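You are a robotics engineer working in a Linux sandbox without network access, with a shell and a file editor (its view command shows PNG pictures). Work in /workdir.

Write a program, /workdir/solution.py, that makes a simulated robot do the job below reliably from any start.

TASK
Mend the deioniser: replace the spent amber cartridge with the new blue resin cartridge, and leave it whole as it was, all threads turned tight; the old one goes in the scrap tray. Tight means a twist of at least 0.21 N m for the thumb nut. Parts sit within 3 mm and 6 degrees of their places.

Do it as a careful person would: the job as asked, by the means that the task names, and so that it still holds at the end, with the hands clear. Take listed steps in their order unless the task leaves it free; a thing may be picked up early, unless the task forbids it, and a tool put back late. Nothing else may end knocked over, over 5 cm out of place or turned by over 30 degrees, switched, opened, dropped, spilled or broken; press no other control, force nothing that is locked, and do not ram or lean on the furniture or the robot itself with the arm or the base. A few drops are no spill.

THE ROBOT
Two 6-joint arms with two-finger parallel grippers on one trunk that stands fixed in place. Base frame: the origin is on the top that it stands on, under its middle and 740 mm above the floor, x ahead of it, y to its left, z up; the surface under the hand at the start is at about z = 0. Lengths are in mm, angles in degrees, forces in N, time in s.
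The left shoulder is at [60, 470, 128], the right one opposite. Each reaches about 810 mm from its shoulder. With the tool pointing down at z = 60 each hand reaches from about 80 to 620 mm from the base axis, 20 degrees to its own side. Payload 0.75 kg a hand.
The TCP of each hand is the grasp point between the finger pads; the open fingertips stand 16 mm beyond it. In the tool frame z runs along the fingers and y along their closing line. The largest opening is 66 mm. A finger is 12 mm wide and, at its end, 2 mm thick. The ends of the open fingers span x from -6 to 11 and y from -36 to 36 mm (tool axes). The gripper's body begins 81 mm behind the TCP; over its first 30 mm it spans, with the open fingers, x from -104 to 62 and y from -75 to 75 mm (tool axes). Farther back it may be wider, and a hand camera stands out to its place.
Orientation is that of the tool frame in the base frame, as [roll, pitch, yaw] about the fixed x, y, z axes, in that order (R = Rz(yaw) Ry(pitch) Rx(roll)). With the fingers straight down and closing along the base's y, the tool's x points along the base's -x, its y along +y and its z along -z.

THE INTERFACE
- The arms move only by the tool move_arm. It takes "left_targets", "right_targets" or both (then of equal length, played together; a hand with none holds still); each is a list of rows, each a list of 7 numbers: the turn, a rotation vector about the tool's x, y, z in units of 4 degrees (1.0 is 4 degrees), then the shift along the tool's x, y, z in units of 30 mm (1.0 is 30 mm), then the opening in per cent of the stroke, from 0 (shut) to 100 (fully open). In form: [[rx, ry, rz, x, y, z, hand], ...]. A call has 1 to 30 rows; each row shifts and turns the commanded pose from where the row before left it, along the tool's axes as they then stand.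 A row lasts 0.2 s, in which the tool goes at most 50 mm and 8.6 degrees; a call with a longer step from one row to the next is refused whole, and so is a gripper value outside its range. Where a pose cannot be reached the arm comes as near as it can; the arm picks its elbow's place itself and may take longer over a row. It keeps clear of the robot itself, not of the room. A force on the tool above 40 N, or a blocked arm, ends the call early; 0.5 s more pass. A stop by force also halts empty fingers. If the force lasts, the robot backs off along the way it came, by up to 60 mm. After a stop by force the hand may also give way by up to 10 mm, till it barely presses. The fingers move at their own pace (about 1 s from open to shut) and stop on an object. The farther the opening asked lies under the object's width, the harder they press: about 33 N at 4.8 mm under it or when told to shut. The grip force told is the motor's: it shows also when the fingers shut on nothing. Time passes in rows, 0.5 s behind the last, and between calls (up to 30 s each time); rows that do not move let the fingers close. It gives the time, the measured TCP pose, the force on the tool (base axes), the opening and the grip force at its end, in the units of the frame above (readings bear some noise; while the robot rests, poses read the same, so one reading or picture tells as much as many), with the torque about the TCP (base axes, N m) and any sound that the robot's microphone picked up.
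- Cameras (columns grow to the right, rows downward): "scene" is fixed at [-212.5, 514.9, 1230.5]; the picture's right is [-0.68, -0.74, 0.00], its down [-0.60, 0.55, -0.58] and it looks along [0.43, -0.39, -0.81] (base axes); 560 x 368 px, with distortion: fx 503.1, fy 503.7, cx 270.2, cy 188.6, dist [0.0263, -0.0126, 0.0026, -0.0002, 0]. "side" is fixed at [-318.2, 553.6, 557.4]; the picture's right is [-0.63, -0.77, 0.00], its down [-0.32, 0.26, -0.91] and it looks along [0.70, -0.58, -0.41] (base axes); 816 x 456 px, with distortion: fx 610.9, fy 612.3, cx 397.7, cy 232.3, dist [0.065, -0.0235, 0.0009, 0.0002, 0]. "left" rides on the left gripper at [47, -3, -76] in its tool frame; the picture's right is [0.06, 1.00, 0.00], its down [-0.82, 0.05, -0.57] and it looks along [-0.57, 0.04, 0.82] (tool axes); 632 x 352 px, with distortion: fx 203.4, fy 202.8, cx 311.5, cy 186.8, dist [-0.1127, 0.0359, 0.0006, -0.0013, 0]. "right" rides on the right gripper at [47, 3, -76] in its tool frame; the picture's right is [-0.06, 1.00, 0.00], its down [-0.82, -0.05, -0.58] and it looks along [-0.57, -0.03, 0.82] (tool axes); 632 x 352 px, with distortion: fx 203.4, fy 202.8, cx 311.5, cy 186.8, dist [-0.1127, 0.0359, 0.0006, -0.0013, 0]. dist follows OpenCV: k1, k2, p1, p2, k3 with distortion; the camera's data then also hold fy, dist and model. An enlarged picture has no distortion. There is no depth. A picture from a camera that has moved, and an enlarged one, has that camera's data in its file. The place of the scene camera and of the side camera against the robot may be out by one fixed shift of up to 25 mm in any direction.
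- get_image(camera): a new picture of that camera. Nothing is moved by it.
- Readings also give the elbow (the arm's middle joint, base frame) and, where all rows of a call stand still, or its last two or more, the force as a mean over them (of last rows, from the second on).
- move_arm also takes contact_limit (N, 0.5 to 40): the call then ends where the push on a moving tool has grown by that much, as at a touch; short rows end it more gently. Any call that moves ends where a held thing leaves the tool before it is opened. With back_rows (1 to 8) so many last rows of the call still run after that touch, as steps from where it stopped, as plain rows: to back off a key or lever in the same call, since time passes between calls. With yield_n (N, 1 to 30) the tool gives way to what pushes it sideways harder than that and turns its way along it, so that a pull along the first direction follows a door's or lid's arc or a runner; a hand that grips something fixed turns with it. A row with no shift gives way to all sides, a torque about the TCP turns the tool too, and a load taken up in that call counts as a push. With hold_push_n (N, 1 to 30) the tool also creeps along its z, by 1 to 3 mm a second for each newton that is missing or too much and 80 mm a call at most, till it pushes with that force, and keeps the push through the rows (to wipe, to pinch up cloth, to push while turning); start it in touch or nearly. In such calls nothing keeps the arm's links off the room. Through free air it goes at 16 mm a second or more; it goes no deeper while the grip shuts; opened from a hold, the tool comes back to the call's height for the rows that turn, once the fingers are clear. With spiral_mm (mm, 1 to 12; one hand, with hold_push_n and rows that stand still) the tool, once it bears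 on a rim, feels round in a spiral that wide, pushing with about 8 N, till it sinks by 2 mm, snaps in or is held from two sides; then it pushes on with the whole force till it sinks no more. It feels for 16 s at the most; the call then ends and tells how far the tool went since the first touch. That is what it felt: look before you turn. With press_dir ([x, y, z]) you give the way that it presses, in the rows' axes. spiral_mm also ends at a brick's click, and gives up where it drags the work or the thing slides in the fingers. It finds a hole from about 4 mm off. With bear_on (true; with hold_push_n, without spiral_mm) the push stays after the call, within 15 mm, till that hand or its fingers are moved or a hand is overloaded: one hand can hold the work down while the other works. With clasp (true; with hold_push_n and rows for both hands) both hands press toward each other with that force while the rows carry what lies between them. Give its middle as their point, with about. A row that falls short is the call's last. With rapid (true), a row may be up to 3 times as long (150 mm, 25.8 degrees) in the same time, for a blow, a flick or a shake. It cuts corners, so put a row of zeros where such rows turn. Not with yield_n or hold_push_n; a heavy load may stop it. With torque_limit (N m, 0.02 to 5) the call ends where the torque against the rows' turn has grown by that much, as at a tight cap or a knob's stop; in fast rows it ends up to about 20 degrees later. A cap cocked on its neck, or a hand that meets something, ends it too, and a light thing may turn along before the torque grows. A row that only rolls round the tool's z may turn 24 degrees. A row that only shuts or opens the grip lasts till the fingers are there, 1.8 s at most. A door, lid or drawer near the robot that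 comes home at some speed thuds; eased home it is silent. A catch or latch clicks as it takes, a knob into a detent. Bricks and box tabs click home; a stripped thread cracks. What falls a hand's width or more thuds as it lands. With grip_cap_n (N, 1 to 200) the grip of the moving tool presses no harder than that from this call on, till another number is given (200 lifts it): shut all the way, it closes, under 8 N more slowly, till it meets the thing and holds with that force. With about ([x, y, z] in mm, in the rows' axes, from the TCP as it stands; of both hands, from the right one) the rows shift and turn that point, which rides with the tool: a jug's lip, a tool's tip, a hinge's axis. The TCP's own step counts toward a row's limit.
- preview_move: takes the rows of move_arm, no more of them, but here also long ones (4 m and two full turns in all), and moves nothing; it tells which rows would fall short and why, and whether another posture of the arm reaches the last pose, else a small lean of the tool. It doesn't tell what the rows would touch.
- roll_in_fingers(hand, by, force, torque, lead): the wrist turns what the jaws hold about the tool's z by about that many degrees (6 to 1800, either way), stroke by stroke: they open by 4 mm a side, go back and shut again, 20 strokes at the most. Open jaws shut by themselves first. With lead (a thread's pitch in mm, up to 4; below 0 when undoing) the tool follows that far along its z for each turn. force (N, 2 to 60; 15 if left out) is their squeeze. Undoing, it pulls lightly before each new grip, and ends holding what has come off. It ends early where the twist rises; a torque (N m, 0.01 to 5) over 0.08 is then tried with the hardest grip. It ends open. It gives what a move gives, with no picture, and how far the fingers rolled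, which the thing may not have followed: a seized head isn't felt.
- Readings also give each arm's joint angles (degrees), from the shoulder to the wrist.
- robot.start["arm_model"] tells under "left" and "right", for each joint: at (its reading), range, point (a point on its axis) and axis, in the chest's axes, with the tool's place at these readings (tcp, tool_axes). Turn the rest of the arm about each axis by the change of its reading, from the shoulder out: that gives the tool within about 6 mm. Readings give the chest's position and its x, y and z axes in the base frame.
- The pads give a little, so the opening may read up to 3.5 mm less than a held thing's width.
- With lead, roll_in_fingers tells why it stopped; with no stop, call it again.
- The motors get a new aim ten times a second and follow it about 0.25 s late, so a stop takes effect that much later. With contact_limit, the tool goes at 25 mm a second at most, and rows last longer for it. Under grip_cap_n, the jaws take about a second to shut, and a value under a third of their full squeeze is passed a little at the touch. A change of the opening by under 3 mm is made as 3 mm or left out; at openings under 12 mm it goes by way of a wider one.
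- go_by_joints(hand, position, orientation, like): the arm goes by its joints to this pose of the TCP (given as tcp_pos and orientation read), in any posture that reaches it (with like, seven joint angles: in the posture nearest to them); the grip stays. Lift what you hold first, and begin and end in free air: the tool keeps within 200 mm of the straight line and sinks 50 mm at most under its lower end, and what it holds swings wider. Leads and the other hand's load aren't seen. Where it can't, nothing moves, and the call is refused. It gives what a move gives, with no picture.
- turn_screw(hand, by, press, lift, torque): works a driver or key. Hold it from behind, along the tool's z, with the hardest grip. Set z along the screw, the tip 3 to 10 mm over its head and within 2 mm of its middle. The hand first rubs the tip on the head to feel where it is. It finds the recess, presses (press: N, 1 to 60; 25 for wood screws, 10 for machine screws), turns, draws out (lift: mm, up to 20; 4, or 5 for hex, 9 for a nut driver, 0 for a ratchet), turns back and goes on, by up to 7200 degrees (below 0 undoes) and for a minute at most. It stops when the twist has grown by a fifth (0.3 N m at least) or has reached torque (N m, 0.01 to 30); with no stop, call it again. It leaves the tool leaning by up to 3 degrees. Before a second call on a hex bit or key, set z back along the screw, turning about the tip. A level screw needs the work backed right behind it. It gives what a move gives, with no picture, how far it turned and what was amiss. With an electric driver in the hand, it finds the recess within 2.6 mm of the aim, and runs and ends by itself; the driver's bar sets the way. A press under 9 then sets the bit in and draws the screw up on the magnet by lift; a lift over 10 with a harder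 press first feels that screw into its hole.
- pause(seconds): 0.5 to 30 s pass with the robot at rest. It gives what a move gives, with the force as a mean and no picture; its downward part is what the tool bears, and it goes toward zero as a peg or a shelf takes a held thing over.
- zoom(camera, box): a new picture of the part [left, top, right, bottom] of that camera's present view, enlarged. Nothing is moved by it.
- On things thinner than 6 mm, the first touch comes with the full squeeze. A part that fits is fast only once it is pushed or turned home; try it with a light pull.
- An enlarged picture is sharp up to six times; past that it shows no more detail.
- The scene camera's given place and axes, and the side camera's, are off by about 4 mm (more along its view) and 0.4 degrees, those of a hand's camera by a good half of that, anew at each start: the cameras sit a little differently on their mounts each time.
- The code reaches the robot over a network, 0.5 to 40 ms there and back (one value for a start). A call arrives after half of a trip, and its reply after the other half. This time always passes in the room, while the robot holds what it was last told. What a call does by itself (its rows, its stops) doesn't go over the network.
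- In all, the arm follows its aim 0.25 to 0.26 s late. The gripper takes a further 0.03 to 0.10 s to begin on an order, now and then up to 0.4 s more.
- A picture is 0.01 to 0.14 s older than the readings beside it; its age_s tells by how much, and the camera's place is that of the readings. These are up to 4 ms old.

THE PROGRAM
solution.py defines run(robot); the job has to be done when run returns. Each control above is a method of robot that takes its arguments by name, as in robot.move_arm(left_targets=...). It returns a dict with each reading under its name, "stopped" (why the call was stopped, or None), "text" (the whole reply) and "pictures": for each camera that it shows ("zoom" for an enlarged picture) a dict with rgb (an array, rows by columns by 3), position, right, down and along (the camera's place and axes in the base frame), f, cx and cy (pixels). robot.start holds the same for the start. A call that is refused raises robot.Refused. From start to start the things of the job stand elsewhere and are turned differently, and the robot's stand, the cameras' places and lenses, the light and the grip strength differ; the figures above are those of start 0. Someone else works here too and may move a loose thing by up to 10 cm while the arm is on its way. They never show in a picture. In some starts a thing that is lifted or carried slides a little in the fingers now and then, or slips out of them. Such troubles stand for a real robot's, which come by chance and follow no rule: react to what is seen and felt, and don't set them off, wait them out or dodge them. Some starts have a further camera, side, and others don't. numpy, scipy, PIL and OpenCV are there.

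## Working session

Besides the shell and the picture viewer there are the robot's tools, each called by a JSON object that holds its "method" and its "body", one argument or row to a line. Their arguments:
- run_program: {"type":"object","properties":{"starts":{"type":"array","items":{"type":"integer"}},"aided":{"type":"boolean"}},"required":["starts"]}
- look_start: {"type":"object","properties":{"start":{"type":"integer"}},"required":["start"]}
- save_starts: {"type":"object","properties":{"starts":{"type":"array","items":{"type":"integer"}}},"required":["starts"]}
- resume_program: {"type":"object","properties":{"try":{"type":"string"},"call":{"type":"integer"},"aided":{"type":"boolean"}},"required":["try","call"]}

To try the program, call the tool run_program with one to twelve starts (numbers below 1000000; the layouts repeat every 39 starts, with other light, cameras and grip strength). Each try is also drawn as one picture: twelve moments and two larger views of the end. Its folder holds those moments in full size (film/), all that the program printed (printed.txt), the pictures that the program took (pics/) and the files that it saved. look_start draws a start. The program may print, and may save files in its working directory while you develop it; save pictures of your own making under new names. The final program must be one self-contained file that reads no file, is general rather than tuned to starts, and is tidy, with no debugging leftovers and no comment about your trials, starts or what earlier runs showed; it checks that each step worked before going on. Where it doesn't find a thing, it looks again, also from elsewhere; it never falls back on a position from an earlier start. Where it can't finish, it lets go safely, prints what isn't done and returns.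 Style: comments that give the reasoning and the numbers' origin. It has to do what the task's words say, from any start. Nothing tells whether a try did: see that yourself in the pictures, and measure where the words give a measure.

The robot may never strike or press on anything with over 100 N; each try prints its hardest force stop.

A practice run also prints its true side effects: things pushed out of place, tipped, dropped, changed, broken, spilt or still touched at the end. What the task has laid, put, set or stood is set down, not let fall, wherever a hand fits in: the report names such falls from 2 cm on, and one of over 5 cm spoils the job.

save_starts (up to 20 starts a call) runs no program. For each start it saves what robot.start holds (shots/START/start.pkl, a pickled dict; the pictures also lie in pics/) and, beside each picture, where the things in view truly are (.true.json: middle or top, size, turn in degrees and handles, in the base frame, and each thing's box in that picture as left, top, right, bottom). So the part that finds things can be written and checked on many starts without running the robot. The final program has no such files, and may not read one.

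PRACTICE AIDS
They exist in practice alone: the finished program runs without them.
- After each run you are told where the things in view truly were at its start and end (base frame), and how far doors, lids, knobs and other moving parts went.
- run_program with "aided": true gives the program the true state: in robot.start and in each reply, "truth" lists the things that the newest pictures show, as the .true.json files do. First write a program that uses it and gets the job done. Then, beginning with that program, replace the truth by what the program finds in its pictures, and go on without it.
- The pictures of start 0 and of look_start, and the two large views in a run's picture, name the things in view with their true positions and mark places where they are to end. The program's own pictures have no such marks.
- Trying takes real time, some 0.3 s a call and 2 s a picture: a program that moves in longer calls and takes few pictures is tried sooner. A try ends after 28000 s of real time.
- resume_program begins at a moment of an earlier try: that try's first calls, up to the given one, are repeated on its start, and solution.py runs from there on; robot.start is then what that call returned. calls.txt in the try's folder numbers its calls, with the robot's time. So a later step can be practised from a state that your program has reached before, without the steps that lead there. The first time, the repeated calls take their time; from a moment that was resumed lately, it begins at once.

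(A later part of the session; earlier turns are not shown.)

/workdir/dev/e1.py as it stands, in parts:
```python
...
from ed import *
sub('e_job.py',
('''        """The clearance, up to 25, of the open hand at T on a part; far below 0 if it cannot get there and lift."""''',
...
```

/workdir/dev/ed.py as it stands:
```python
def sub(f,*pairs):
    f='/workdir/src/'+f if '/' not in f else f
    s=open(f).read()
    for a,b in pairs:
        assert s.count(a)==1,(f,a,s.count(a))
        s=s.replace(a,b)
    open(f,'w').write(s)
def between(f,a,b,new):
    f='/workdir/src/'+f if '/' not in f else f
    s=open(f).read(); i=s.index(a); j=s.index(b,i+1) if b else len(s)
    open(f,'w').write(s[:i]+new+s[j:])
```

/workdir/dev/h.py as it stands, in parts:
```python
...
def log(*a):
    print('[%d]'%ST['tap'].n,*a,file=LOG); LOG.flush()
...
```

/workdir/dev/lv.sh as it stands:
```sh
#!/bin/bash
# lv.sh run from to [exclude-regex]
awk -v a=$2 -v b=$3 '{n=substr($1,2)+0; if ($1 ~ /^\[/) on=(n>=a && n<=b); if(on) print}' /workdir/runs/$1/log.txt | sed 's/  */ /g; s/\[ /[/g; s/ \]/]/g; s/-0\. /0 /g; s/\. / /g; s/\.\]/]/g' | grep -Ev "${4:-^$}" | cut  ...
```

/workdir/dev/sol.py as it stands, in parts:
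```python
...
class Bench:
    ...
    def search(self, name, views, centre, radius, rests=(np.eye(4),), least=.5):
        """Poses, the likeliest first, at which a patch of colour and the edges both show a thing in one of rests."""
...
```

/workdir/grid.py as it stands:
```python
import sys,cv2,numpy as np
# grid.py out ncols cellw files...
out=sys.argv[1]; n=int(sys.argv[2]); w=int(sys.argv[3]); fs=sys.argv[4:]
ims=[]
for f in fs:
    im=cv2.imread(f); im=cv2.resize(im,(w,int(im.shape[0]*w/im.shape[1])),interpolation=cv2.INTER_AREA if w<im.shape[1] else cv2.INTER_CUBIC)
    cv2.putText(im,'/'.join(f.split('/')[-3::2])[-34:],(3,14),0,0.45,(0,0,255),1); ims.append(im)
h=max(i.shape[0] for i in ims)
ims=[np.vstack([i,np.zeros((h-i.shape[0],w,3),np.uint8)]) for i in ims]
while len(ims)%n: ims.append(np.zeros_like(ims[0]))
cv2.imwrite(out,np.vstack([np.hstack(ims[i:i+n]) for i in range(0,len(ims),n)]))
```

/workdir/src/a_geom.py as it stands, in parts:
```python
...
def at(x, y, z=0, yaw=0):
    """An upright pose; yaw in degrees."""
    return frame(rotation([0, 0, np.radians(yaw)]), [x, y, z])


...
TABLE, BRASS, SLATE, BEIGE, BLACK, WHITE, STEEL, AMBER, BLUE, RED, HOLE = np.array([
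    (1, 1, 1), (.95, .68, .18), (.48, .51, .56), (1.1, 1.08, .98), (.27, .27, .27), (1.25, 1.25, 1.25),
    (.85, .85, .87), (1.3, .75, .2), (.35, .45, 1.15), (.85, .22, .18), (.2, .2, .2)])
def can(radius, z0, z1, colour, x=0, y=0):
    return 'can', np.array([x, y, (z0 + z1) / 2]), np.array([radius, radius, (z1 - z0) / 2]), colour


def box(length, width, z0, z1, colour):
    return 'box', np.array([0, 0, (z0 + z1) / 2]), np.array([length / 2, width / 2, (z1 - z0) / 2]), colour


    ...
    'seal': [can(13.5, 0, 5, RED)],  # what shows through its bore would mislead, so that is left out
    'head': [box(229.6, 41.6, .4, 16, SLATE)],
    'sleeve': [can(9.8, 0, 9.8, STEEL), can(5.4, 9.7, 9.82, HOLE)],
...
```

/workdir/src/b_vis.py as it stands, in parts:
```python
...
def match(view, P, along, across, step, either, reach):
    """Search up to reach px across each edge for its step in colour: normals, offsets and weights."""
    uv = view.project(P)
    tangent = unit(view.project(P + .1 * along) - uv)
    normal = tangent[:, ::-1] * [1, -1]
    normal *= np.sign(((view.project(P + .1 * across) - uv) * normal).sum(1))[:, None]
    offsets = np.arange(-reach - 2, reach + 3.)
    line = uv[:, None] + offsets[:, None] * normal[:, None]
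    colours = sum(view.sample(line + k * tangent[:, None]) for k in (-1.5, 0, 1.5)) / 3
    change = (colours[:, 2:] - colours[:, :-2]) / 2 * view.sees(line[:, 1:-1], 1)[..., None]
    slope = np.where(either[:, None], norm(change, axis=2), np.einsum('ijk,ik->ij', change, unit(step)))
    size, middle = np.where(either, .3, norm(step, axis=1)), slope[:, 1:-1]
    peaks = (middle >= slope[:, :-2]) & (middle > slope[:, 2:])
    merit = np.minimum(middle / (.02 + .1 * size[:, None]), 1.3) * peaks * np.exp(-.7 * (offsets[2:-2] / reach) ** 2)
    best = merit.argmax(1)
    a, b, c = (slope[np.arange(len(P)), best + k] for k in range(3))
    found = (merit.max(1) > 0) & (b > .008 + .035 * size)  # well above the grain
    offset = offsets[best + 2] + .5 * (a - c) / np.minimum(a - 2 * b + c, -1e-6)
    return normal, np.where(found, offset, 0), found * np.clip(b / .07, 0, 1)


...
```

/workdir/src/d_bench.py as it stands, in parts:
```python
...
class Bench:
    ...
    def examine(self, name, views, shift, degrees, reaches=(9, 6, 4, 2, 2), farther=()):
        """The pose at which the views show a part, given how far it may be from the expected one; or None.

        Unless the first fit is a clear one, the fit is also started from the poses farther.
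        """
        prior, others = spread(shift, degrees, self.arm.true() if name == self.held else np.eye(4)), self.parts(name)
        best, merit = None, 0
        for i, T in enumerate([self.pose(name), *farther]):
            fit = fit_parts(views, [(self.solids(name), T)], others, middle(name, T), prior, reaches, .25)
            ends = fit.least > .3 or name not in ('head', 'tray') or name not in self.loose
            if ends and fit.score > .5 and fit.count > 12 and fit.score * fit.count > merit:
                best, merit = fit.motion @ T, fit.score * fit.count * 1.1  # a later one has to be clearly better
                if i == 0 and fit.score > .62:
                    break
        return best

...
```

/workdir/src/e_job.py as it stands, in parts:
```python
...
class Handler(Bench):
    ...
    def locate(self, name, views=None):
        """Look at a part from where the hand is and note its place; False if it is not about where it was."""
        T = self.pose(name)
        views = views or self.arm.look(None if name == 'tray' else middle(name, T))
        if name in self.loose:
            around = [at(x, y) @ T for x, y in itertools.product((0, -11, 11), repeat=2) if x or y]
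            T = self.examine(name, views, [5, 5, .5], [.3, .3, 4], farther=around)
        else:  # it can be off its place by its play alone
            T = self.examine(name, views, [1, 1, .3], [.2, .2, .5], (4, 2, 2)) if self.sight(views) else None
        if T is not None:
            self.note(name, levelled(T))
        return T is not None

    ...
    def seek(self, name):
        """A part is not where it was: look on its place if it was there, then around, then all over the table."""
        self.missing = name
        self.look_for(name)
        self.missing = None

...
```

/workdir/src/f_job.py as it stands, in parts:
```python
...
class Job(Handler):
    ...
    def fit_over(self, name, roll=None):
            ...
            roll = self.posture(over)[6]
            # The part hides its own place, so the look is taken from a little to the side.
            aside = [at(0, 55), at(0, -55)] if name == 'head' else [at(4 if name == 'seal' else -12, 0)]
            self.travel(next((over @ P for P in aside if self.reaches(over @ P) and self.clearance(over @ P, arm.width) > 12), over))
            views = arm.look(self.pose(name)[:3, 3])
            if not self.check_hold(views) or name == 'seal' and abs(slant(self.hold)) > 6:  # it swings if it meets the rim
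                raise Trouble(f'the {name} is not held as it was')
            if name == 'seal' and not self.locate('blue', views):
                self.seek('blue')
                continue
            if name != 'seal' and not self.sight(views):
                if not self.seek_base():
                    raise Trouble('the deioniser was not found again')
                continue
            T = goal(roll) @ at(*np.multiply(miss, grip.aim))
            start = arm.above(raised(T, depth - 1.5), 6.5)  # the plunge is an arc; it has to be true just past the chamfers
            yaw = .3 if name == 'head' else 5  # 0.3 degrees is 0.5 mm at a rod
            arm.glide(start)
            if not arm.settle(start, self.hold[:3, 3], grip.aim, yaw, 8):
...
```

View /workdir/runs/061_start44/film.png

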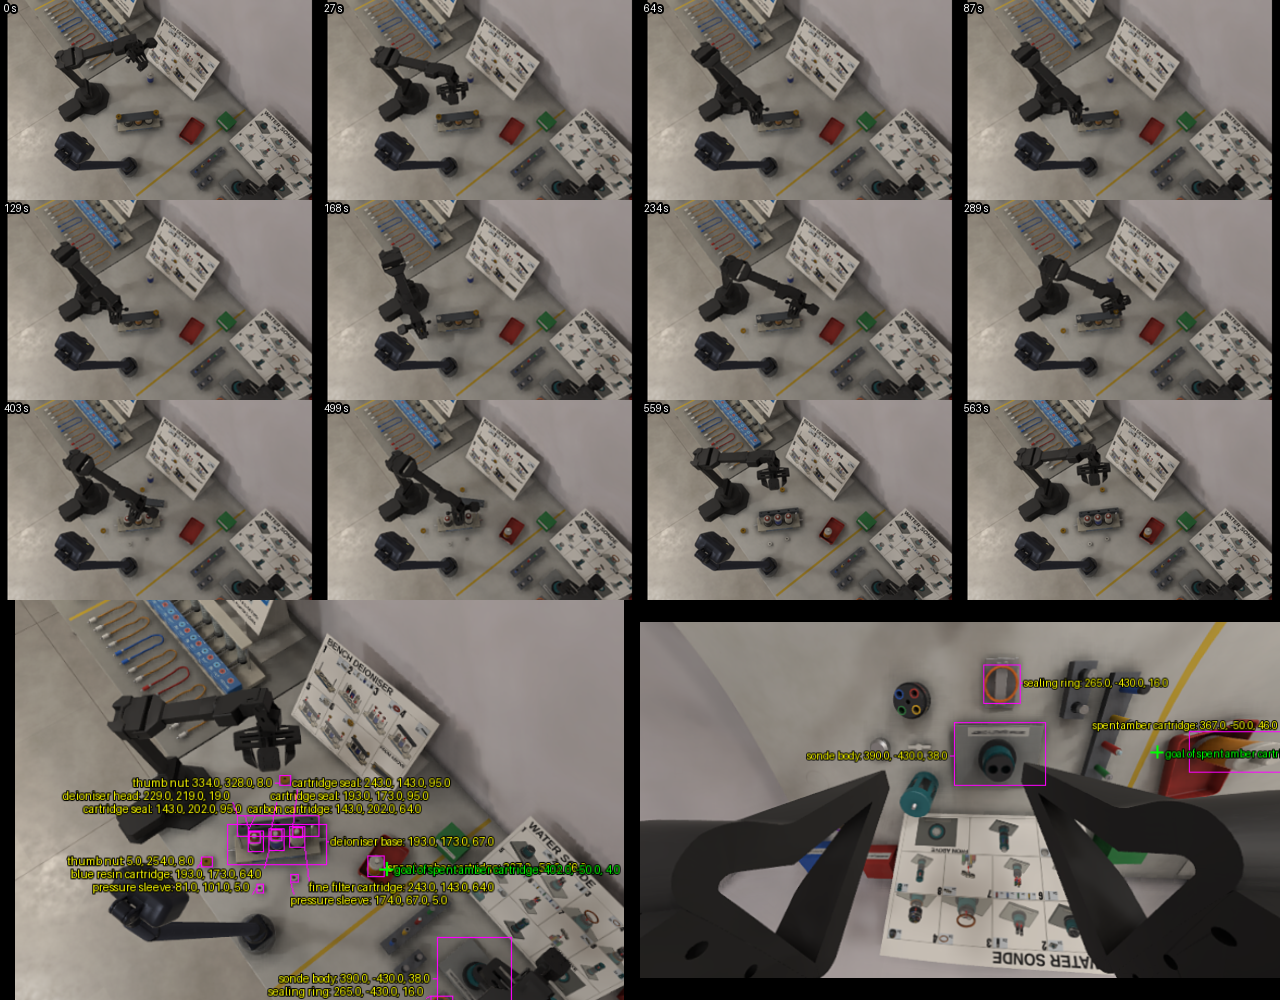

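```bash
cd /workdir && grep -l "17@" runs/*/printed.txt | wc -l; grep -H "left the tool\|slipped" runs/*/printed.txt | cut -c1-170; grep -H "total \[" runs/05[78]*/log.txt runs/061*/log.txt | grep -v None | awk '{print}' | sed 's/  */ /g' | python -c "
import sys,re
for l in sys.stdin:
    m=re.search(r'total \[(.*)\]',l); v=[float(x) for x in m[1].split()]
    if max(map(abs,v))>4: print(l.split('/')[1],l.split('txt:')[1][:22],v)
"; cat runs/061_start50/calls.txt | sed -n '395,445p' | cut -c1-90 | grep -n "image\|zoom"
```

```text
31
runs/040_start27/printed.txt:1@20 Trying to take off the nut 1: stopped in row 6 (left hand): the held thing left the tool; the commanded pose is now the measured one.
runs/040_start27/printed.txt:2@117 3@216 4@239 5@263 6@287 7@326 8@355 Trying to put in the blue cartridge: stopped in row 6 (left hand): the held thing left the tool; th
runs/041_start27/printed.txt:1@20 Trying to take off the nut 1: stopped in row 6 (left hand): the held thing left the tool; the commanded pose is now the measured one.
runs/057_start26/printed.txt:1@21 Trying to take off the nut 1: stopped in row 6 (left hand): the held thing left the tool; the commanded pose is now the measured one.
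runs/061_start44/printed.txt:1@20 2@113 3@207 4@230 5@253 6@280 7@324 8@360 9@393 10@395 Trying to put on the head: stopped in row 11 (left hand): the held thing left the
057_start26 [344] ex blue [-5.9 -1 [-5.8, -1.2, 0.0]
057_start28 [339] ex amber [-0.8 - [-1.4, 0.2, -18.5]
058_start27 [114] ex nut 1 [-0.1 - [-0.0, -0.1, 9.1]
058_start45 [297] ex blue [-4.2 -2 [-4.3, -2.0, -0.0]
058_start46 [348] ex tray [ 2.4 6. [-8.6, 6.1, 0.0]
058_start46 [401] ex head [-4.9 1. [-4.9, 12.3, 0.1]
061_start40 [289] ex blue [ 1.4 -5 [12.5, -16.6, -0.1]
061_start52 [345] ex tray [-1.5 0. [-12.5, 0.3, 0.2]
061_start52 [374] ex blue [ -0.2 - [-0.2, -0.3, -19.6]
061_start54 [297] ex blue [ 6.4 3. [6.4, 3.1, 0.0]
1:395 524.4 s get_image
3:397 527.3 s get_image
6:400 533.1 s get_image
7:401 533.2 s zoom
14:408 539.3 s get_image
15:409 539.3 s zoom
17:411 541.1 s get_image
18:412 541.2 s zoom
20:414 544.4 s get_image
21:415 544.4 s zoom
37:431 563.1 s get_image
38:432 563.1 s zoom
47:441 572.8 s get_image
48:442 572.9 s zoom
```

```bash
cd /workdir && ls runs/061_start50/pics | grep png | awk -F_ '$1>=395 && $1<=480' | tr '\n' ' '
```

```text
397_left.png 398_zoom.png 401_left.png 402_zoom.png 409_zoom.png 411_zoom.png 414_left.png 415_zoom.png 431_left.png 432_zoom.png 433_left.png 434_zoom.png 438_left.png 439_zoom.png 441_left.png 443_left.png 446_left.png 447_zoom.png 454_left.png 455_zoom.png 457_left.png 458_zoom.png 460_left.png 461_zoom.png 478_left.png 479_zoom.png 
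```

```bash
cd /workdir/runs/061_start50/pics && python /workdir/grid.py /workdir/v/g.png 2 632 441_left.png 443_left.png 446_left.png 454_left.png 457_left.png 460_left.png
```

```text
(no output)
```

View /workdir/v/g.png

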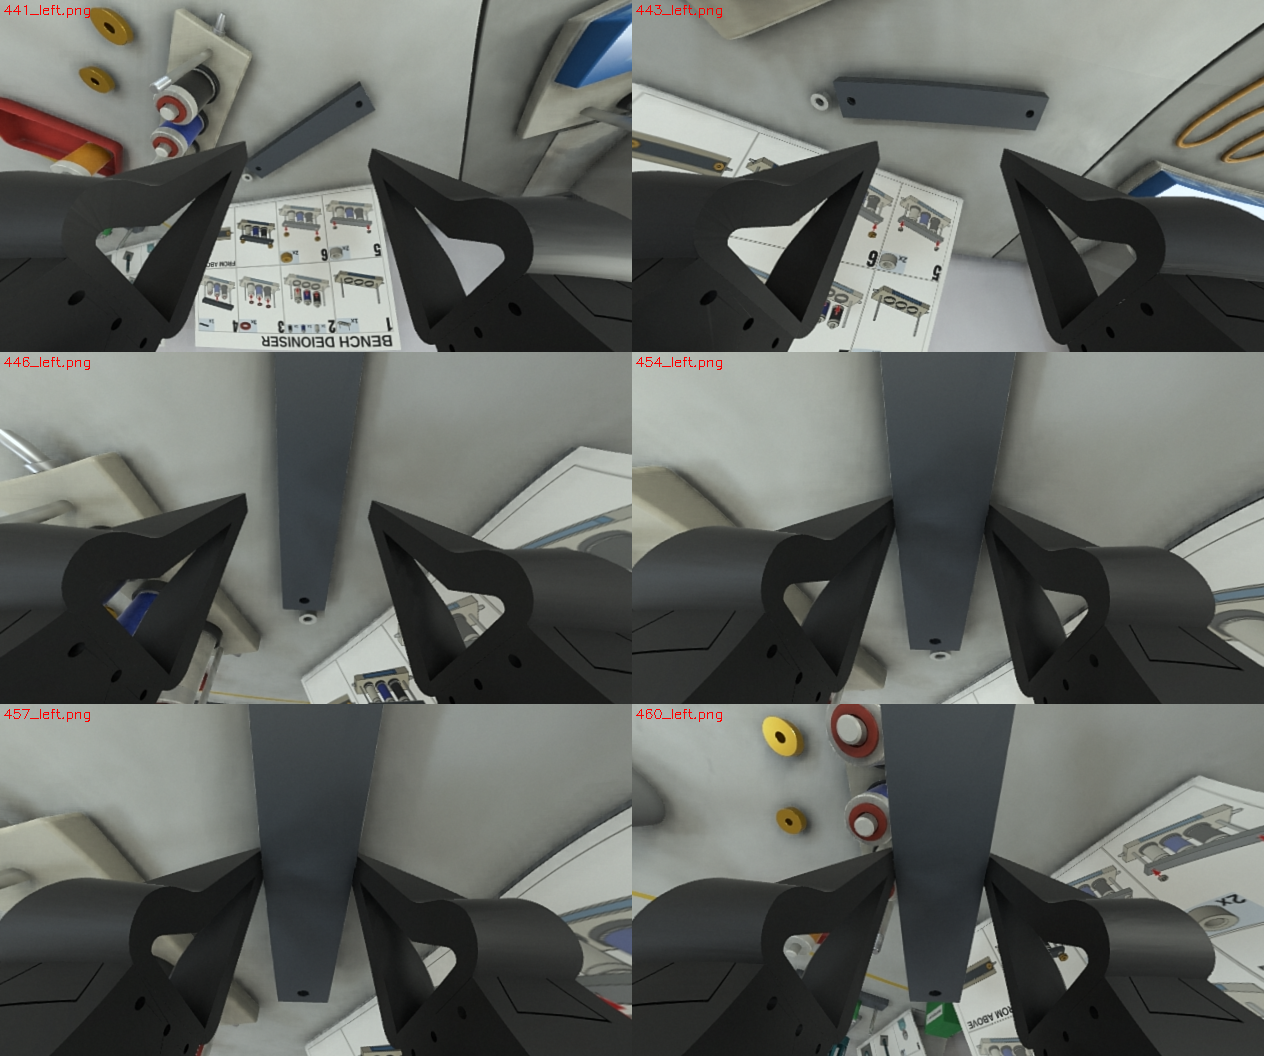

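```bash
cd /workdir && python - <<'E'
import re,glob,collections,numpy as np
D=collections.defaultdict(list)
for d in glob.glob('runs/061*'):
    if 'start50' in d: continue
    step=0
    for l in open(d+'/log.txt'):
        m=re.search(r'== STEP (\d+)',l)
        if m: step=int(m[1])
        m=re.search(r'\]\s+(sight|ex \w+).* sc ([\d.]+)/(\d+) L(-?[\d.]+)',l)
        if m: D[m[1]].append((float(m[4]),float(m[2]),int(m[3]),d[-2:],l.split(']')[0][1:],step))
for k,v in D.items():
    v.sort(); print(k,len(v),np.percentile([x[0] for x in v],[1,5,25,50]).round(2),v[:6])
E
dev/lv.sh 061_start49 285 330 | head -40; dev/lv.sh 061_start47 739 845 "ex |sight" | head -120
```

```text
sight 302 [0.55 0.69 0.81 0.86] [(0.19, 0.92, 285, '55', '269', 5), (0.36, 0.93, 288, '55', '447', 10), (0.47, 0.78, 471, '53', '534', 12), (0.55, 0.89, 271, '44', '257', 5), (0.57, 0.68, 265, '47', '388', 8), (0.57, 0.77, 240, '48', '430', 11)]
ex nut 212 [0.62 0.7  0.8  0.92] [(0.54, 0.7, 89, '48', '601', 14), (0.59, 0.8, 101, '52', '104', 1), (0.62, 0.78, 96, '54', '108', 1), (0.65, 0.79, 102, '47', '642', 14), (0.66, 0.77, 96, '54', '110', 1), (0.66, 0.78, 99, '47', '203', 2)]
ex sleeve 197 [0.4  0.51 0.6  0.69] [(0.0, 0.0, 0, '52', '440', 11), (0.4, 0.58, 107, '49', '547', 11), (0.4, 0.66, 95, '44', '247', 4), (0.44, 0.63, 108, '53', '519', 12), (0.45, 0.64, 84, '52', '516', 12), (0.46, 0.58, 73, '55', '460', 11)]
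ex head 107 [0.33 0.52 0.71 0.87] [(0.16, 0.77, 89, '49', '508', 10), (0.33, 0.86, 98, '56', '417', 10), (0.35, 0.83, 96, '55', '425', 10), (0.35, 0.87, 102, '55', '281', 5), (0.41, 0.5, 59, '48', '395', 10), (0.5, 0.9, 107, '40', '265', 5)]
ex seal 78 [0.39 0.5  0.79 0.85] [(0.3, 0.55, 40, '54', '292', 6), (0.42, 0.7, 55, '48', '300', 6), (0.43, 0.7, 57, '48', '298', 6), (0.47, 0.72, 55, '52', '303', 6), (0.5, 0.76, 89, '48', '303', 6), (0.55, 0.73, 85, '53', '302', 6)]
ex blue 110 [0.24 0.31 0.65 0.74] [(0.22, 0.35, 95, '49', '356', 6), (0.24, 0.38, 101, '49', '329', 6), (0.26, 0.43, 113, '49', '302', 6), (0.27, 0.41, 110, '49', '392', 6), (0.29, 0.42, 112, '49', '347', 6), (0.3, 0.4, 112, '49', '311', 6)]
ex amber 55 [0.64 0.68 0.77 0.84] [(0.61, 0.74, 196, '49', '442', 7), (0.66, 0.76, 162, '49', '440', 7), (0.67, 0.73, 138, '44', '340', 7), (0.68, 0.76, 171, '44', '342', 7), (0.7, 0.81, 248, '52', '343', 7), (0.7, 0.82, 190, '44', '346', 7)]
ex tray 11 [0.48 0.52 0.58 0.7 ] [(0.47, 0.64, 74, '49', '444', 7), (0.56, 0.62, 55, '40', '323', 7), (0.57, 0.89, 63, '56', '349', 7), (0.59, 0.77, 77, '53', '345', 7), (0.66, 0.87, 59, '51', '356', 7), (0.7, 0.88, 69, '44', '344', 7)]
[285] == STEP 6 move_seal
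[286] travel [289.4 137.6 144.4] roll 118 r 403 err [4.3 1 -2.4 0.2 -0.2 -0.1]
[289] sight [0 0.1 0.1 0 -0.2 0] sc 0.91/978 L0.89 True 
[289] ex seal [0 0 0 0 0 0] sc 0.95/122 L0.89 
[291] settle True 1 [0.6 -0.4 0.6] [-0.2 0 0] 
[293] plunge 7.9 of 7.6 n2 Fz -0.3 z 110.8
[295] grip 0 18 w 26.9 15.6 dev [-2.9 0.5 110.2]
[297] ex seal [-0.1 -0.1 0.1 0.1 0 -0] sc 0.86/63 L0.75 
[299] ex seal [0 0 0.4 0.3 -0.1 0] sc 0.86/60 L0.80 
[299] hold seal [2.8 0 17.8] [0.5 -0.5] True
[300] travel [405.7 405.8 117.8] roll 115 r 351 err [-0.5 3.1 -0.1 0.8 0.1 -0.2]
[302] ex seal [-0.1 0 0 0.1 0 0] sc 0.86/87 L0.81 
[302] hold seal [2.8 0.1 17.8] [0.7 -0.5] True
[302] ex blue [7.1 3.2 0 0 0 0] sc 0.43/113 L0.26 of 9 first 0.43 total None
[303] travel [398.6 579.2 227.1] roll -28 r 355 err [-1.7 1 1.6 1.3 0.4 -0.3]
[305] search blue [(array([403.3, 407.6]), 0)]
[306] travel [418.1 520.9 174.9] roll -18 r 361 err [-3.1 0.8 -2.1 -0.3 0.7 0.4]
[308] search blue [(array([402.7, 408.6]), 0)]
[308] SOUGHT blue [402.7 408.6 0] False
[309] travel [402.9 407.6 117.8] roll 115 r 348 err [-0.5 -1.4 -0.4 -0.5 0.1 0.5]
[311] ex seal [0.1 0 0.7 0 0 -0] sc 0.91/94 L0.86 
[311] hold seal [2.8 0 17] [0.7 -0.4] True
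[311] ex blue [-1.3 1.8 0 0 0 0] sc 0.40/112 L0.30 of 9 first 0.40 total None
[312] travel [395.2 580.9 227.1] roll -28 r 352 err [-0.5 0 1.7 0 -0.4 -0.2]
[314] search blue [(array([403.1, 407.3]), 0)]
[315] travel [418 520.6 174.9] roll -18 r 361 err [0.1 -1.2 1 -0.2 -0.5 0.3]
[317] search blue [(array([402.6, 408.6]), 0)]
[317] SOUGHT blue [402.6 408.6 0] False
[318] travel [402.7 407.6 117.1] roll 115 r 348 err [-1.5 -1 -2.8 -0.1 0.4 0.2]
[320] ex seal [-0.1 0 -0.4 0.1 0 0] sc 0.86/88 L0.79 
[320] hold seal [2.8 0.1 17.4] [0.8 -0.5] True
[320] ex blue [-1.4 1.5 0 0 0 0] sc 0.45/124 L0.36 of 9 first 0.45 total None
[321] travel [395.1 580.9 227.1] roll -28 r 352 err [-1.7 0.1 0.2 0 0.3 -0.2]
[323] search blue [(array([403.1, 407.2]), 0)]
[324] travel [418 520.6 174.9] roll -18 r 361 err [-0.9 -1 0.6 -0.3 0.4 0]
[326] search blue [(array([402.5, 408.4]), 0)]
[326] SOUGHT blue [402.5 408.4 0] False
[327] travel [402.7 407.5 117.5] roll 115 r 348 err [0.7 -1.3 -1.2 0.1 0 0.6]
[329] ex seal [0.1 0 -0.3 0.1 0 0] sc 0.93/93 L0.90 
[329] hold seal [2.8 0 17.8] [0.9 -0.5] True
[739] seated nut 2 True [-0.1 0 0.2 -0.1 0.2 -0]
[739] == STEP 15 tighten_both
[741] travel [313.9 100.4 186.6] roll 128 r 448 err [-1.4 0 0.1 -0.3 -0.1 0.2]
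[748] settle True 3 [-0.2 -0.2 1.1] [0.1 -0.1 0] 
[749] plunge 15.7 of 15.8 n1 Fz 0.1 z 144.7
[751] grip 0 200 w 28.9 32.7 dev [100.4 -0.7 144.3]
[753] roll 5 q7 122.6 M 0.13 F [3.4 -5.6 3.9] dev [100.2 -0.8 144.2] 
[754] roll 15 q7 107.7 M 0.13 F [0.4 -0.9 2] dev [100 -1 144.2] 
[755] roll 15 q7 92.8 M 0.17 F [-2.3 1 -0.5] dev [99.7 -0.9 144] 
[756] roll 15 q7 77.9 M 0.17 F [-1.1 2.3 -0.5] dev [99.3 -0.8 144] 
[757] roll 15 q7 62.7 M 0.21 F [-1.1 0.7 0.1] dev [99.1 -0.6 143.9] 
[758] roll 15 q7 47.8 M 0.28 F [-1.4 1.5 -0.7] dev [98.8 -0.3 143.9] 
[759] roll 9 q7 37.8 M 0.27 F [-0.8 0.7 2.9] dev [98.6 -0.3 144] 
[760] roll 10 q7 27.1 M 0.31 F [-1 0.1 4.2] dev [98.5 0 144] 
[761] roll 7 q7 19.6 M 0.36 F [-2 0.5 -0.7] dev [98.4 0.1 144] 
[762] roll 4 q7 15.6 M 0.34 F [-3.1 2.9 -0.3] dev [98.5 0.3 144] 
[763] roll 4 q7 11.1 M 0.39 F [-1.9 3.7 -0.1] dev [98.5 0.4 144] 
[764] roll 4 q7 7.1 M 0.40 F [-3.4 4.2 -0.4] dev [98.5 0.5 144] 
[767] tighten nut 2 121.18181818181817 friction 0.100
[768] travel [144.7 206.8 186.9] roll 129 r 276 err [1.1 -1.5 3.4 -0.7 0 -0.1]
[778] settle False 6 [0.2 0.1 -0.3] [0.8 0 0.1] 
[780] plunge 18.2 of 17.1 n2 Fz -0.5 z 143.8
[782] grip 0 200 w 28.9 33.0 dev [-99.6 -0.2 144.1]
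[784] roll 5 q7 124.4 M 0.29 F [0.6 -1.8 1] dev [-99.8 -0.2 144.1] 
[785] roll 9 q7 115.2 M 0.33 F [-1.1 -0.5 0.4] dev [-99.9 -0.2 144.1] 
[786] roll 5 q7 109.9 M 0.37 F [-1.8 0.9 -0.6] dev [-99.9 -0.2 144.1] 
[787] roll 4 q7 105.2 M 0.30 F [-2 -0.3 4] dev [-100.3 -1.1 143.9] 
[788] roll 8 q7 97.2 M 0.31 F [-2.5 -1.6 1.1] dev [-101.6 -2 144] 
[792] travel [144.3 207 186.7] roll 130 r 276 err [-1.7 0.6 1.2 -0.3 0.1 -0]
[797] settle True 1 [0.4 0.3 -0.1] [0 -0.3 -0.1] 
[798] plunge 16.6 of 16.8 n1 Fz 1.6 z 145.1
[800] grip 0 200 w 28.5 32.5 dev [-99.9 -0.6 145]
[802] roll 5 q7 124.9 M 0.36 F [-0.8 1.3 0] dev [-99.9 -1 145] 
[803] roll 4 q7 121.1 M 0.39 F [-1.6 1.2 -3.1] dev [-99.9 -0.9 145] 
[804] roll 4 q7 117.2 M 0.49 F [-2.1 1.3 0.1] dev [-99.9 -0.9 145] 
[807] tighten nut 1 45.63636363636363 friction 0.100
[808] travel [313.6 100.8 186.2] roll 128 r 448 err [-3.2 -0.6 -4 0.3 0.2 0.1]
[814] settle True 2 [0.6 -0.4 0.2] [-0.2 0.1 -0.1] 
[816] plunge 18.7 of 16.6 n2 Fz -1.2 z 142.2
[818] grip 0 200 w 28.9 33.0 dev [99.9 0.4 141.1]
[820] roll 5 q7 123.5 M 0.43 F [1.3 -3 -0.2] dev [100 0.2 141.1] 
[821] roll 4 q7 119.4 M 0.32 F [2.2 -2.3 0.5] dev [100 0.2 141.1] 
[822] roll 6 q7 112.7 M 0.19 F [-0.6 -1.5 0.7] dev [99.8 -0.2 141.1] 
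[823] roll 15 q7 98.4 M 0.47 F [-0.2 -1.5 0] dev [100 -0.6 141.2] 
[826] tighten nut 2 30.818181818181817 friction 0.100
[827] travel [144.3 207 186.7] roll 130 r 276 err [2.3 -2 4.5 -0.3 0.1 0.1]
[832] settle True 1 [-0.7 0.3 -0.3] [0.1 -0.1 -0.2] 
[834] plunge 18.5 of 17.0 n2 Fz 0.4 z 143.2
[836] grip 0 200 w 28.9 33.1 dev [-99.7 1 143.2]
[838] roll 5 q7 125.3 M 0.24 F [-2.8 1.4 1.3] dev [-99.6 0.8 143.2] 
[839] roll 13 q7 112.1 M 0.60 F [-3.4 0.3 -0.3] dev [-99.6 0.5 143.2] 
[842] tighten nut 1 19.090909090909093 friction 0.100
[842] == STEP 16 inspect
[843] travel [217.7 135.7 228.4] roll 122 r 369 err [2.1 -1.4 -0.4 0 -0.1 0.2]
[844] seated blue True [0.3 -0.3 0 -0.3 -0.2 -0]
[844] seated head True [0 0.1 -0.1 -0.1 0 0.1]
[844] seated nut 1 True [-0.1 0 0.3 -0.1 -0.1 0]
[844] seated nut 2 True [-0.1 0.2 -0.3 -0.1 0 -0]
```

```bash
cd /workdir && ls runs/061_start49/*.jpg | head -5; python grid.py v/g.png 1 1264 runs/061_start49/f0302_exblue.jpg runs/061_start49/f0320_exblue.jpg; dev/lv.sh 061_start49 398 428 | head -40
```

```text
runs/061_start49/f0302_exblue.jpg
runs/061_start49/f0311_exblue.jpg
runs/061_start49/f0320_exblue.jpg
runs/061_start49/f0329_exblue.jpg
runs/061_start49/f0338_exblue.jpg
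[398] search blue [(array([402.8, 408.6]), 0)]
[398] SOUGHT blue [402.8 408.6 0] False
[398] XX g move_seal fit_over <run_path>.Trouble: the seal does not go onto its place
[399] TRUTH deioniser [297 137 67] y-131 t0| carbon ca [335 180 64] y-131 t0| cartridge [335 180 95] y-131 t0| blue resi [409 414 42] y128 t0| cartridge [427 525 159] y15
[401] grip 0 None w 26.9 15.6 dev [-376.4 -159.4 176.4]
[403] travel [402.4 409 118.3] roll -19 r 347 err [-1.8 -1.2 -3.2 -0.1 0.5 -0.3]
[405] ex seal [-0.1 0 -0.6 0 -0.1 -0] sc 0.93/97 L0.91 
[405] hold seal [3 -0.1 18.9] [1.5 -0.4] True
[405] ex blue [-0.8 1.3 0.1 -0.1 -0.2 0] sc 0.70/185 L0.60 
[414] settle False 8 [0 0.4 -0.5] [0.2 -0.5 -0.5] terr [4.3 -6.6 0.2]
[414] settle True 0 [0 0.4 -0.5] [0.2 -0.5 -0.5] terr [4.3 -6.6 0.2]
[419] plunge 14.1 of 12.4 n5 Fz -0.5 z 94.2
[423] plunge 5.1 of 9.4 n4 Fz 8.1 z 89.0
[423] press_home 0.3
[428] ex blue [-0.5 0.5 0.1 -0.1 -0.2 0] sc 0.81/291 L0.77 
[428] ex seal [-1.3 0.4 3.2 -0.1 -0.8 -0] sc 0.93/126 L0.85 
[428] == STEP 7 scrap
```

View /workdir/v/g.png

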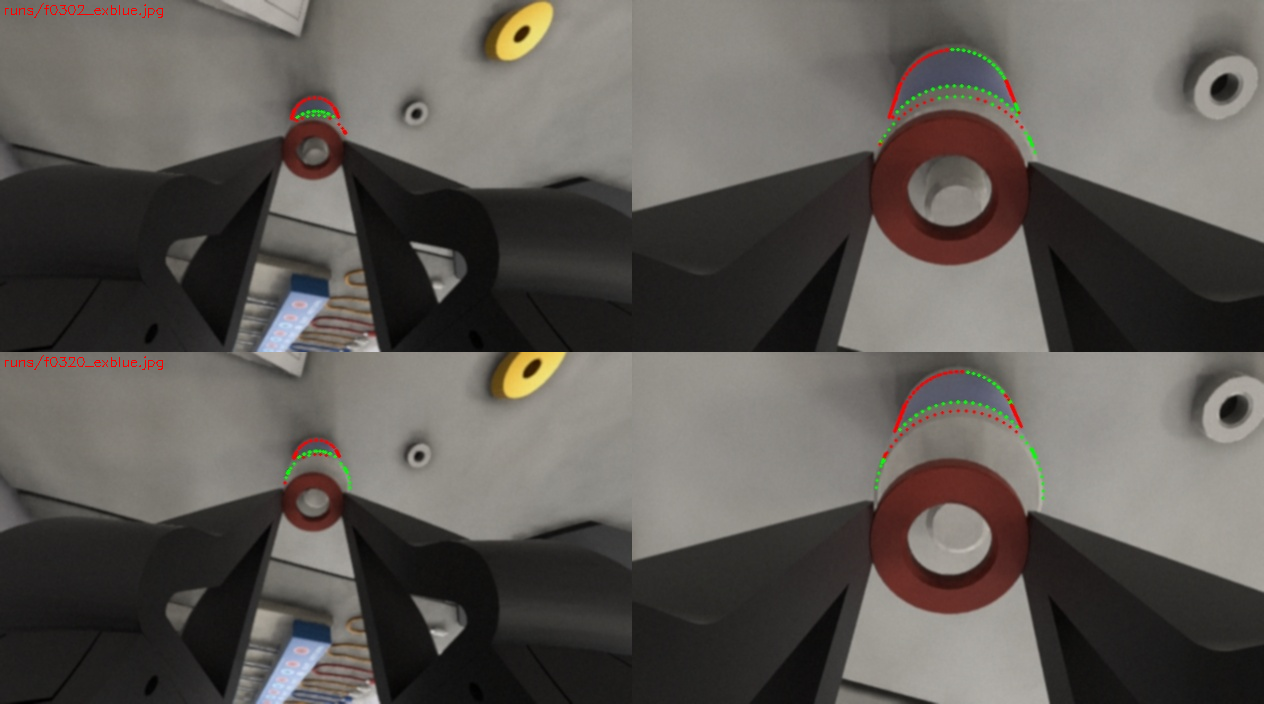

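```bash
cd /workdir && python - <<'E'
import sys; sys.path.insert(0,'dev')
from ed import *
sub('a_geom.py',("""    'head': [box(229.6, 41.6, .4, 16, SLATE)],""","""    'head': [box(229.6, 41.6, .4, 16, SLATE)] + [can(5.2, 15.9, 16.02, HOLE, x) for x in (-100, 100)],"""))
sub('b_vis.py',("""(b > .008 + .035 * size)  # well above the grain""","""(b > .008 + .035 * np.minimum(size, .45))  # well above the grain"""))
between('d_bench.py',"            ends = fit.least > .3","        return best","""            score = min(fit.score, fit.least + .1) if name in ('head', 'tray') and name in self.loose else fit.score
            if score > .5 and fit.count > 12 and score * fit.count > merit:
                best, merit = fit.motion @ T, score * fit.count * 1.1  # a later one has to be clearly better
                if i == 0 and score > .62:
                    break
""")
sub('e_job.py',("""if x or y]
            T = self.examine(name, views, [5, 5, .5]""","""if x or y]
            around += [T @ at(x, 0) for x in (-12, 12, -24, 24) if name == 'head']
            T = self.examine(name, views, [5, 5, .5]"""))
sub('f_job.py',("""                self.seek('blue')
                continue""","""                self.seek('blue')
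                roll = None  # the light may be better from the side where it was found
                continue"""))
E
echo '{"draw":1,"resume":"061_start50/step10.pkl","last":11}' > dev/cfg.json; python build.py h; python grid.py v/g.png 1 1264 runs/061_start48/f0395_exhead.jpg
```

```text
1908 lines
```

{"method": "resume_program", "body": {
  "try": "061_start50",
  "call": 389,
  "aided": true
}}

```text
start 50: the program ran to its end; ended at 565 s after 45 calls; force stops 0; side effects: none; picture: runs/062_start50/film.png
truly, at the start (base frame, mm): deioniser base middle [277.0, 161.0, 67.0], turned -58.0 degrees; carbon cartridge middle [246.0, 210.0, 64.0], turned -58.0 degrees; blue resin cartridge middle [448.0, 443.0, 42.0], turned -102.0 degrees; fine filter cartridge middle [308.0, 112.0, 64.0], turned -58.0 degrees; deioniser head middle [277.0, 161.0, 105.0], turned -58.0 degrees; pressure sleeve middle [223.0, 246.0, 118.0], turned -58.0 degrees; pressure sleeve middle [330.0, 76.0, 118.0], turned -58.0 degrees; thumb nut middle [223.0, 246.0, 131.0], turned -58.0 degrees; thumb nut middle [330.0, 76.0, 131.0], turned -58.0 degrees; spent amber cartridge middle [277.0, 161.0, 64.0], turned -58.0 degrees; spent tray top [226.0, -88.0, 4.0], turned -60.0 degrees; sealing ring middle [265.0, -480.0, 16.0], turned -90.0 degrees; battery middle [298.0, -355.0, 30.0], turned -90.0 degrees; battery middle [252.0, -355.0, 30.0], turned -90.0 degrees; sonde body middle [390.0, -480.0, 38.0], turned -90.0 degrees; seal rest middle [265.0, -480.0, 7.0], turned -90.0 degrees
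truly, at the end (base frame, mm): deioniser base middle [277.0, 161.0, 67.0], turned -58.0 degrees; carbon cartridge middle [246.0, 210.0, 64.0], turned -58.0 degrees; blue resin cartridge middle [277.0, 161.0, 64.0], turned -145.0 degrees; fine filter cartridge middle [308.0, 111.0, 64.0], turned -58.0 degrees; deioniser head middle [277.0, 161.0, 105.0], turned -58.0 degrees; pressure sleeve middle [86.0, 159.0, 5.0], turned -90.0 degrees; pressure sleeve middle [419.0, 152.0, 5.0], turned 45.0 degrees; thumb nut middle [159.0, 157.0, 8.0], turned -33.0 degrees; thumb nut middle [183.0, 75.0, 8.0], turned 87.0 degrees; spent amber cartridge middle [252.0, -60.0, 46.0], turned -74.0 degrees; spent tray top [226.0, -89.0, 4.0], turned -60.0 degrees; scrap tray middle [226.0, -89.0, 12.0], turned -60.0 degrees; sealing ring middle [265.0, -480.0, 16.0], turned -90.0 degrees; leaflet middle [593.0, 151.0, 133.0], turned -100.0 degrees; battery middle [298.0, -355.0, 30.0], turned -90.0 degrees; battery middle [252.0, -355.0, 30.0], turned -90.0 degrees
11@434 real 31 s cpu 6
```

```bash
cd /workdir && R=$(ls runs | tail -1); dev/lv.sh $R 389 520 | head -40; python grid.py v/g.png 1 1264 runs/061_start48/f0395_exhead.jpg $(ls runs/$R/f*exhead.jpg | sed -n '2p;4p')
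```

```text
[389] == STEP 10 put_on head
[390] travel [343.9 324.1 63] roll -46 r 319 err [1.6 0.4 -1.3 0.2 -0.1 -0.3]
[391] ## MOVED deioniser head [343 318 8] [381 288 8] -76.0 0
[393] ex head [0 -0.2 0 0 0 -0.1] sc 0.04/6 L0.03 of 13 first 0.02 total None
[394] travel [288.3 354 222] roll 0 r 256 err [-1.4 1.5 2.3 0.2 -0.1 0.3]
[395] search head [(array([389.9, 288.2]), 104), (array([398.3, 253.4]), 104)]
[396] travel [357.4 280.4 164.1] roll 46 r 352 err [1.5 0.2 -2.1 0.3 -0.4 -0.8]
[397] search head [(array([387.4, 298.2]), 104), (array([397.6, 256.5]), 104)]
[397] SOUGHT head [387.4 298.2 -0.4] False
[398] travel [387.9 296.2 63] roll -48 r 371 err [-0.1 -0.2 0 0.1 0.1 -0.1]
[401] ex head [2.8 0.1 0.1 0 0 -0.2] sc 0.76/139 L0.73 of 13 first 0.62 total [2.8 -10.9 0.1]
[402] settle True 0 [-0.7 -0.2 1] [0 0 0.2] 
[404] plunge 17.6 of 17.0 n2 Fz 1.1 z 20.1
[406] grip 0 40 w 41.8 33.2 dev [-47.8 154.9 20]
[409] ex head [-0.3 -0.1 0.1 -0.1 0 -0] sc 0.88/121 L0.85 
[412] ex head [-0.1 0 0.3 0.2 0 0.1] sc 0.96/136 L0.93 
[412] hold head [2.4 -0.4 20] [-0.2 0.1] True
[413] travel [334.1 189.4 170] roll -12 r 392 err [1.2 -0.7 0.6 -0.4 -0.1 0.3]
[415] ex head [0 0 0 0.1 0.1 0.1] sc 0.89/126 L0.72 
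[415] hold head [2.4 -0.5 20] [-0.3 0.1] True
[415] sight [-0.2 0.2 -0.1 0 0 0] sc 0.85/307 L0.83 True 
[419] settle True 3 [0.2 0.1 1] [0 0.2 -0] terr [-5.8 7.5 0]
[424] plunge 12.4 of 11.2 n5 Fz -2.0 z 145.8
[429] plunge 3.5 of 7.8 n4 Fz 8.4 z 117.3
[429] press_home 0.3
[434] sight [0 0 0.1 0 0 -0] sc 0.98/305 L0.90 True 
[434] ex head [0 -0.1 0.6 -0.1 0 -0] sc 1.00/147 L0.91 
[434] seated head True [0.1 0 0.6 0 -0.1 -0]
```

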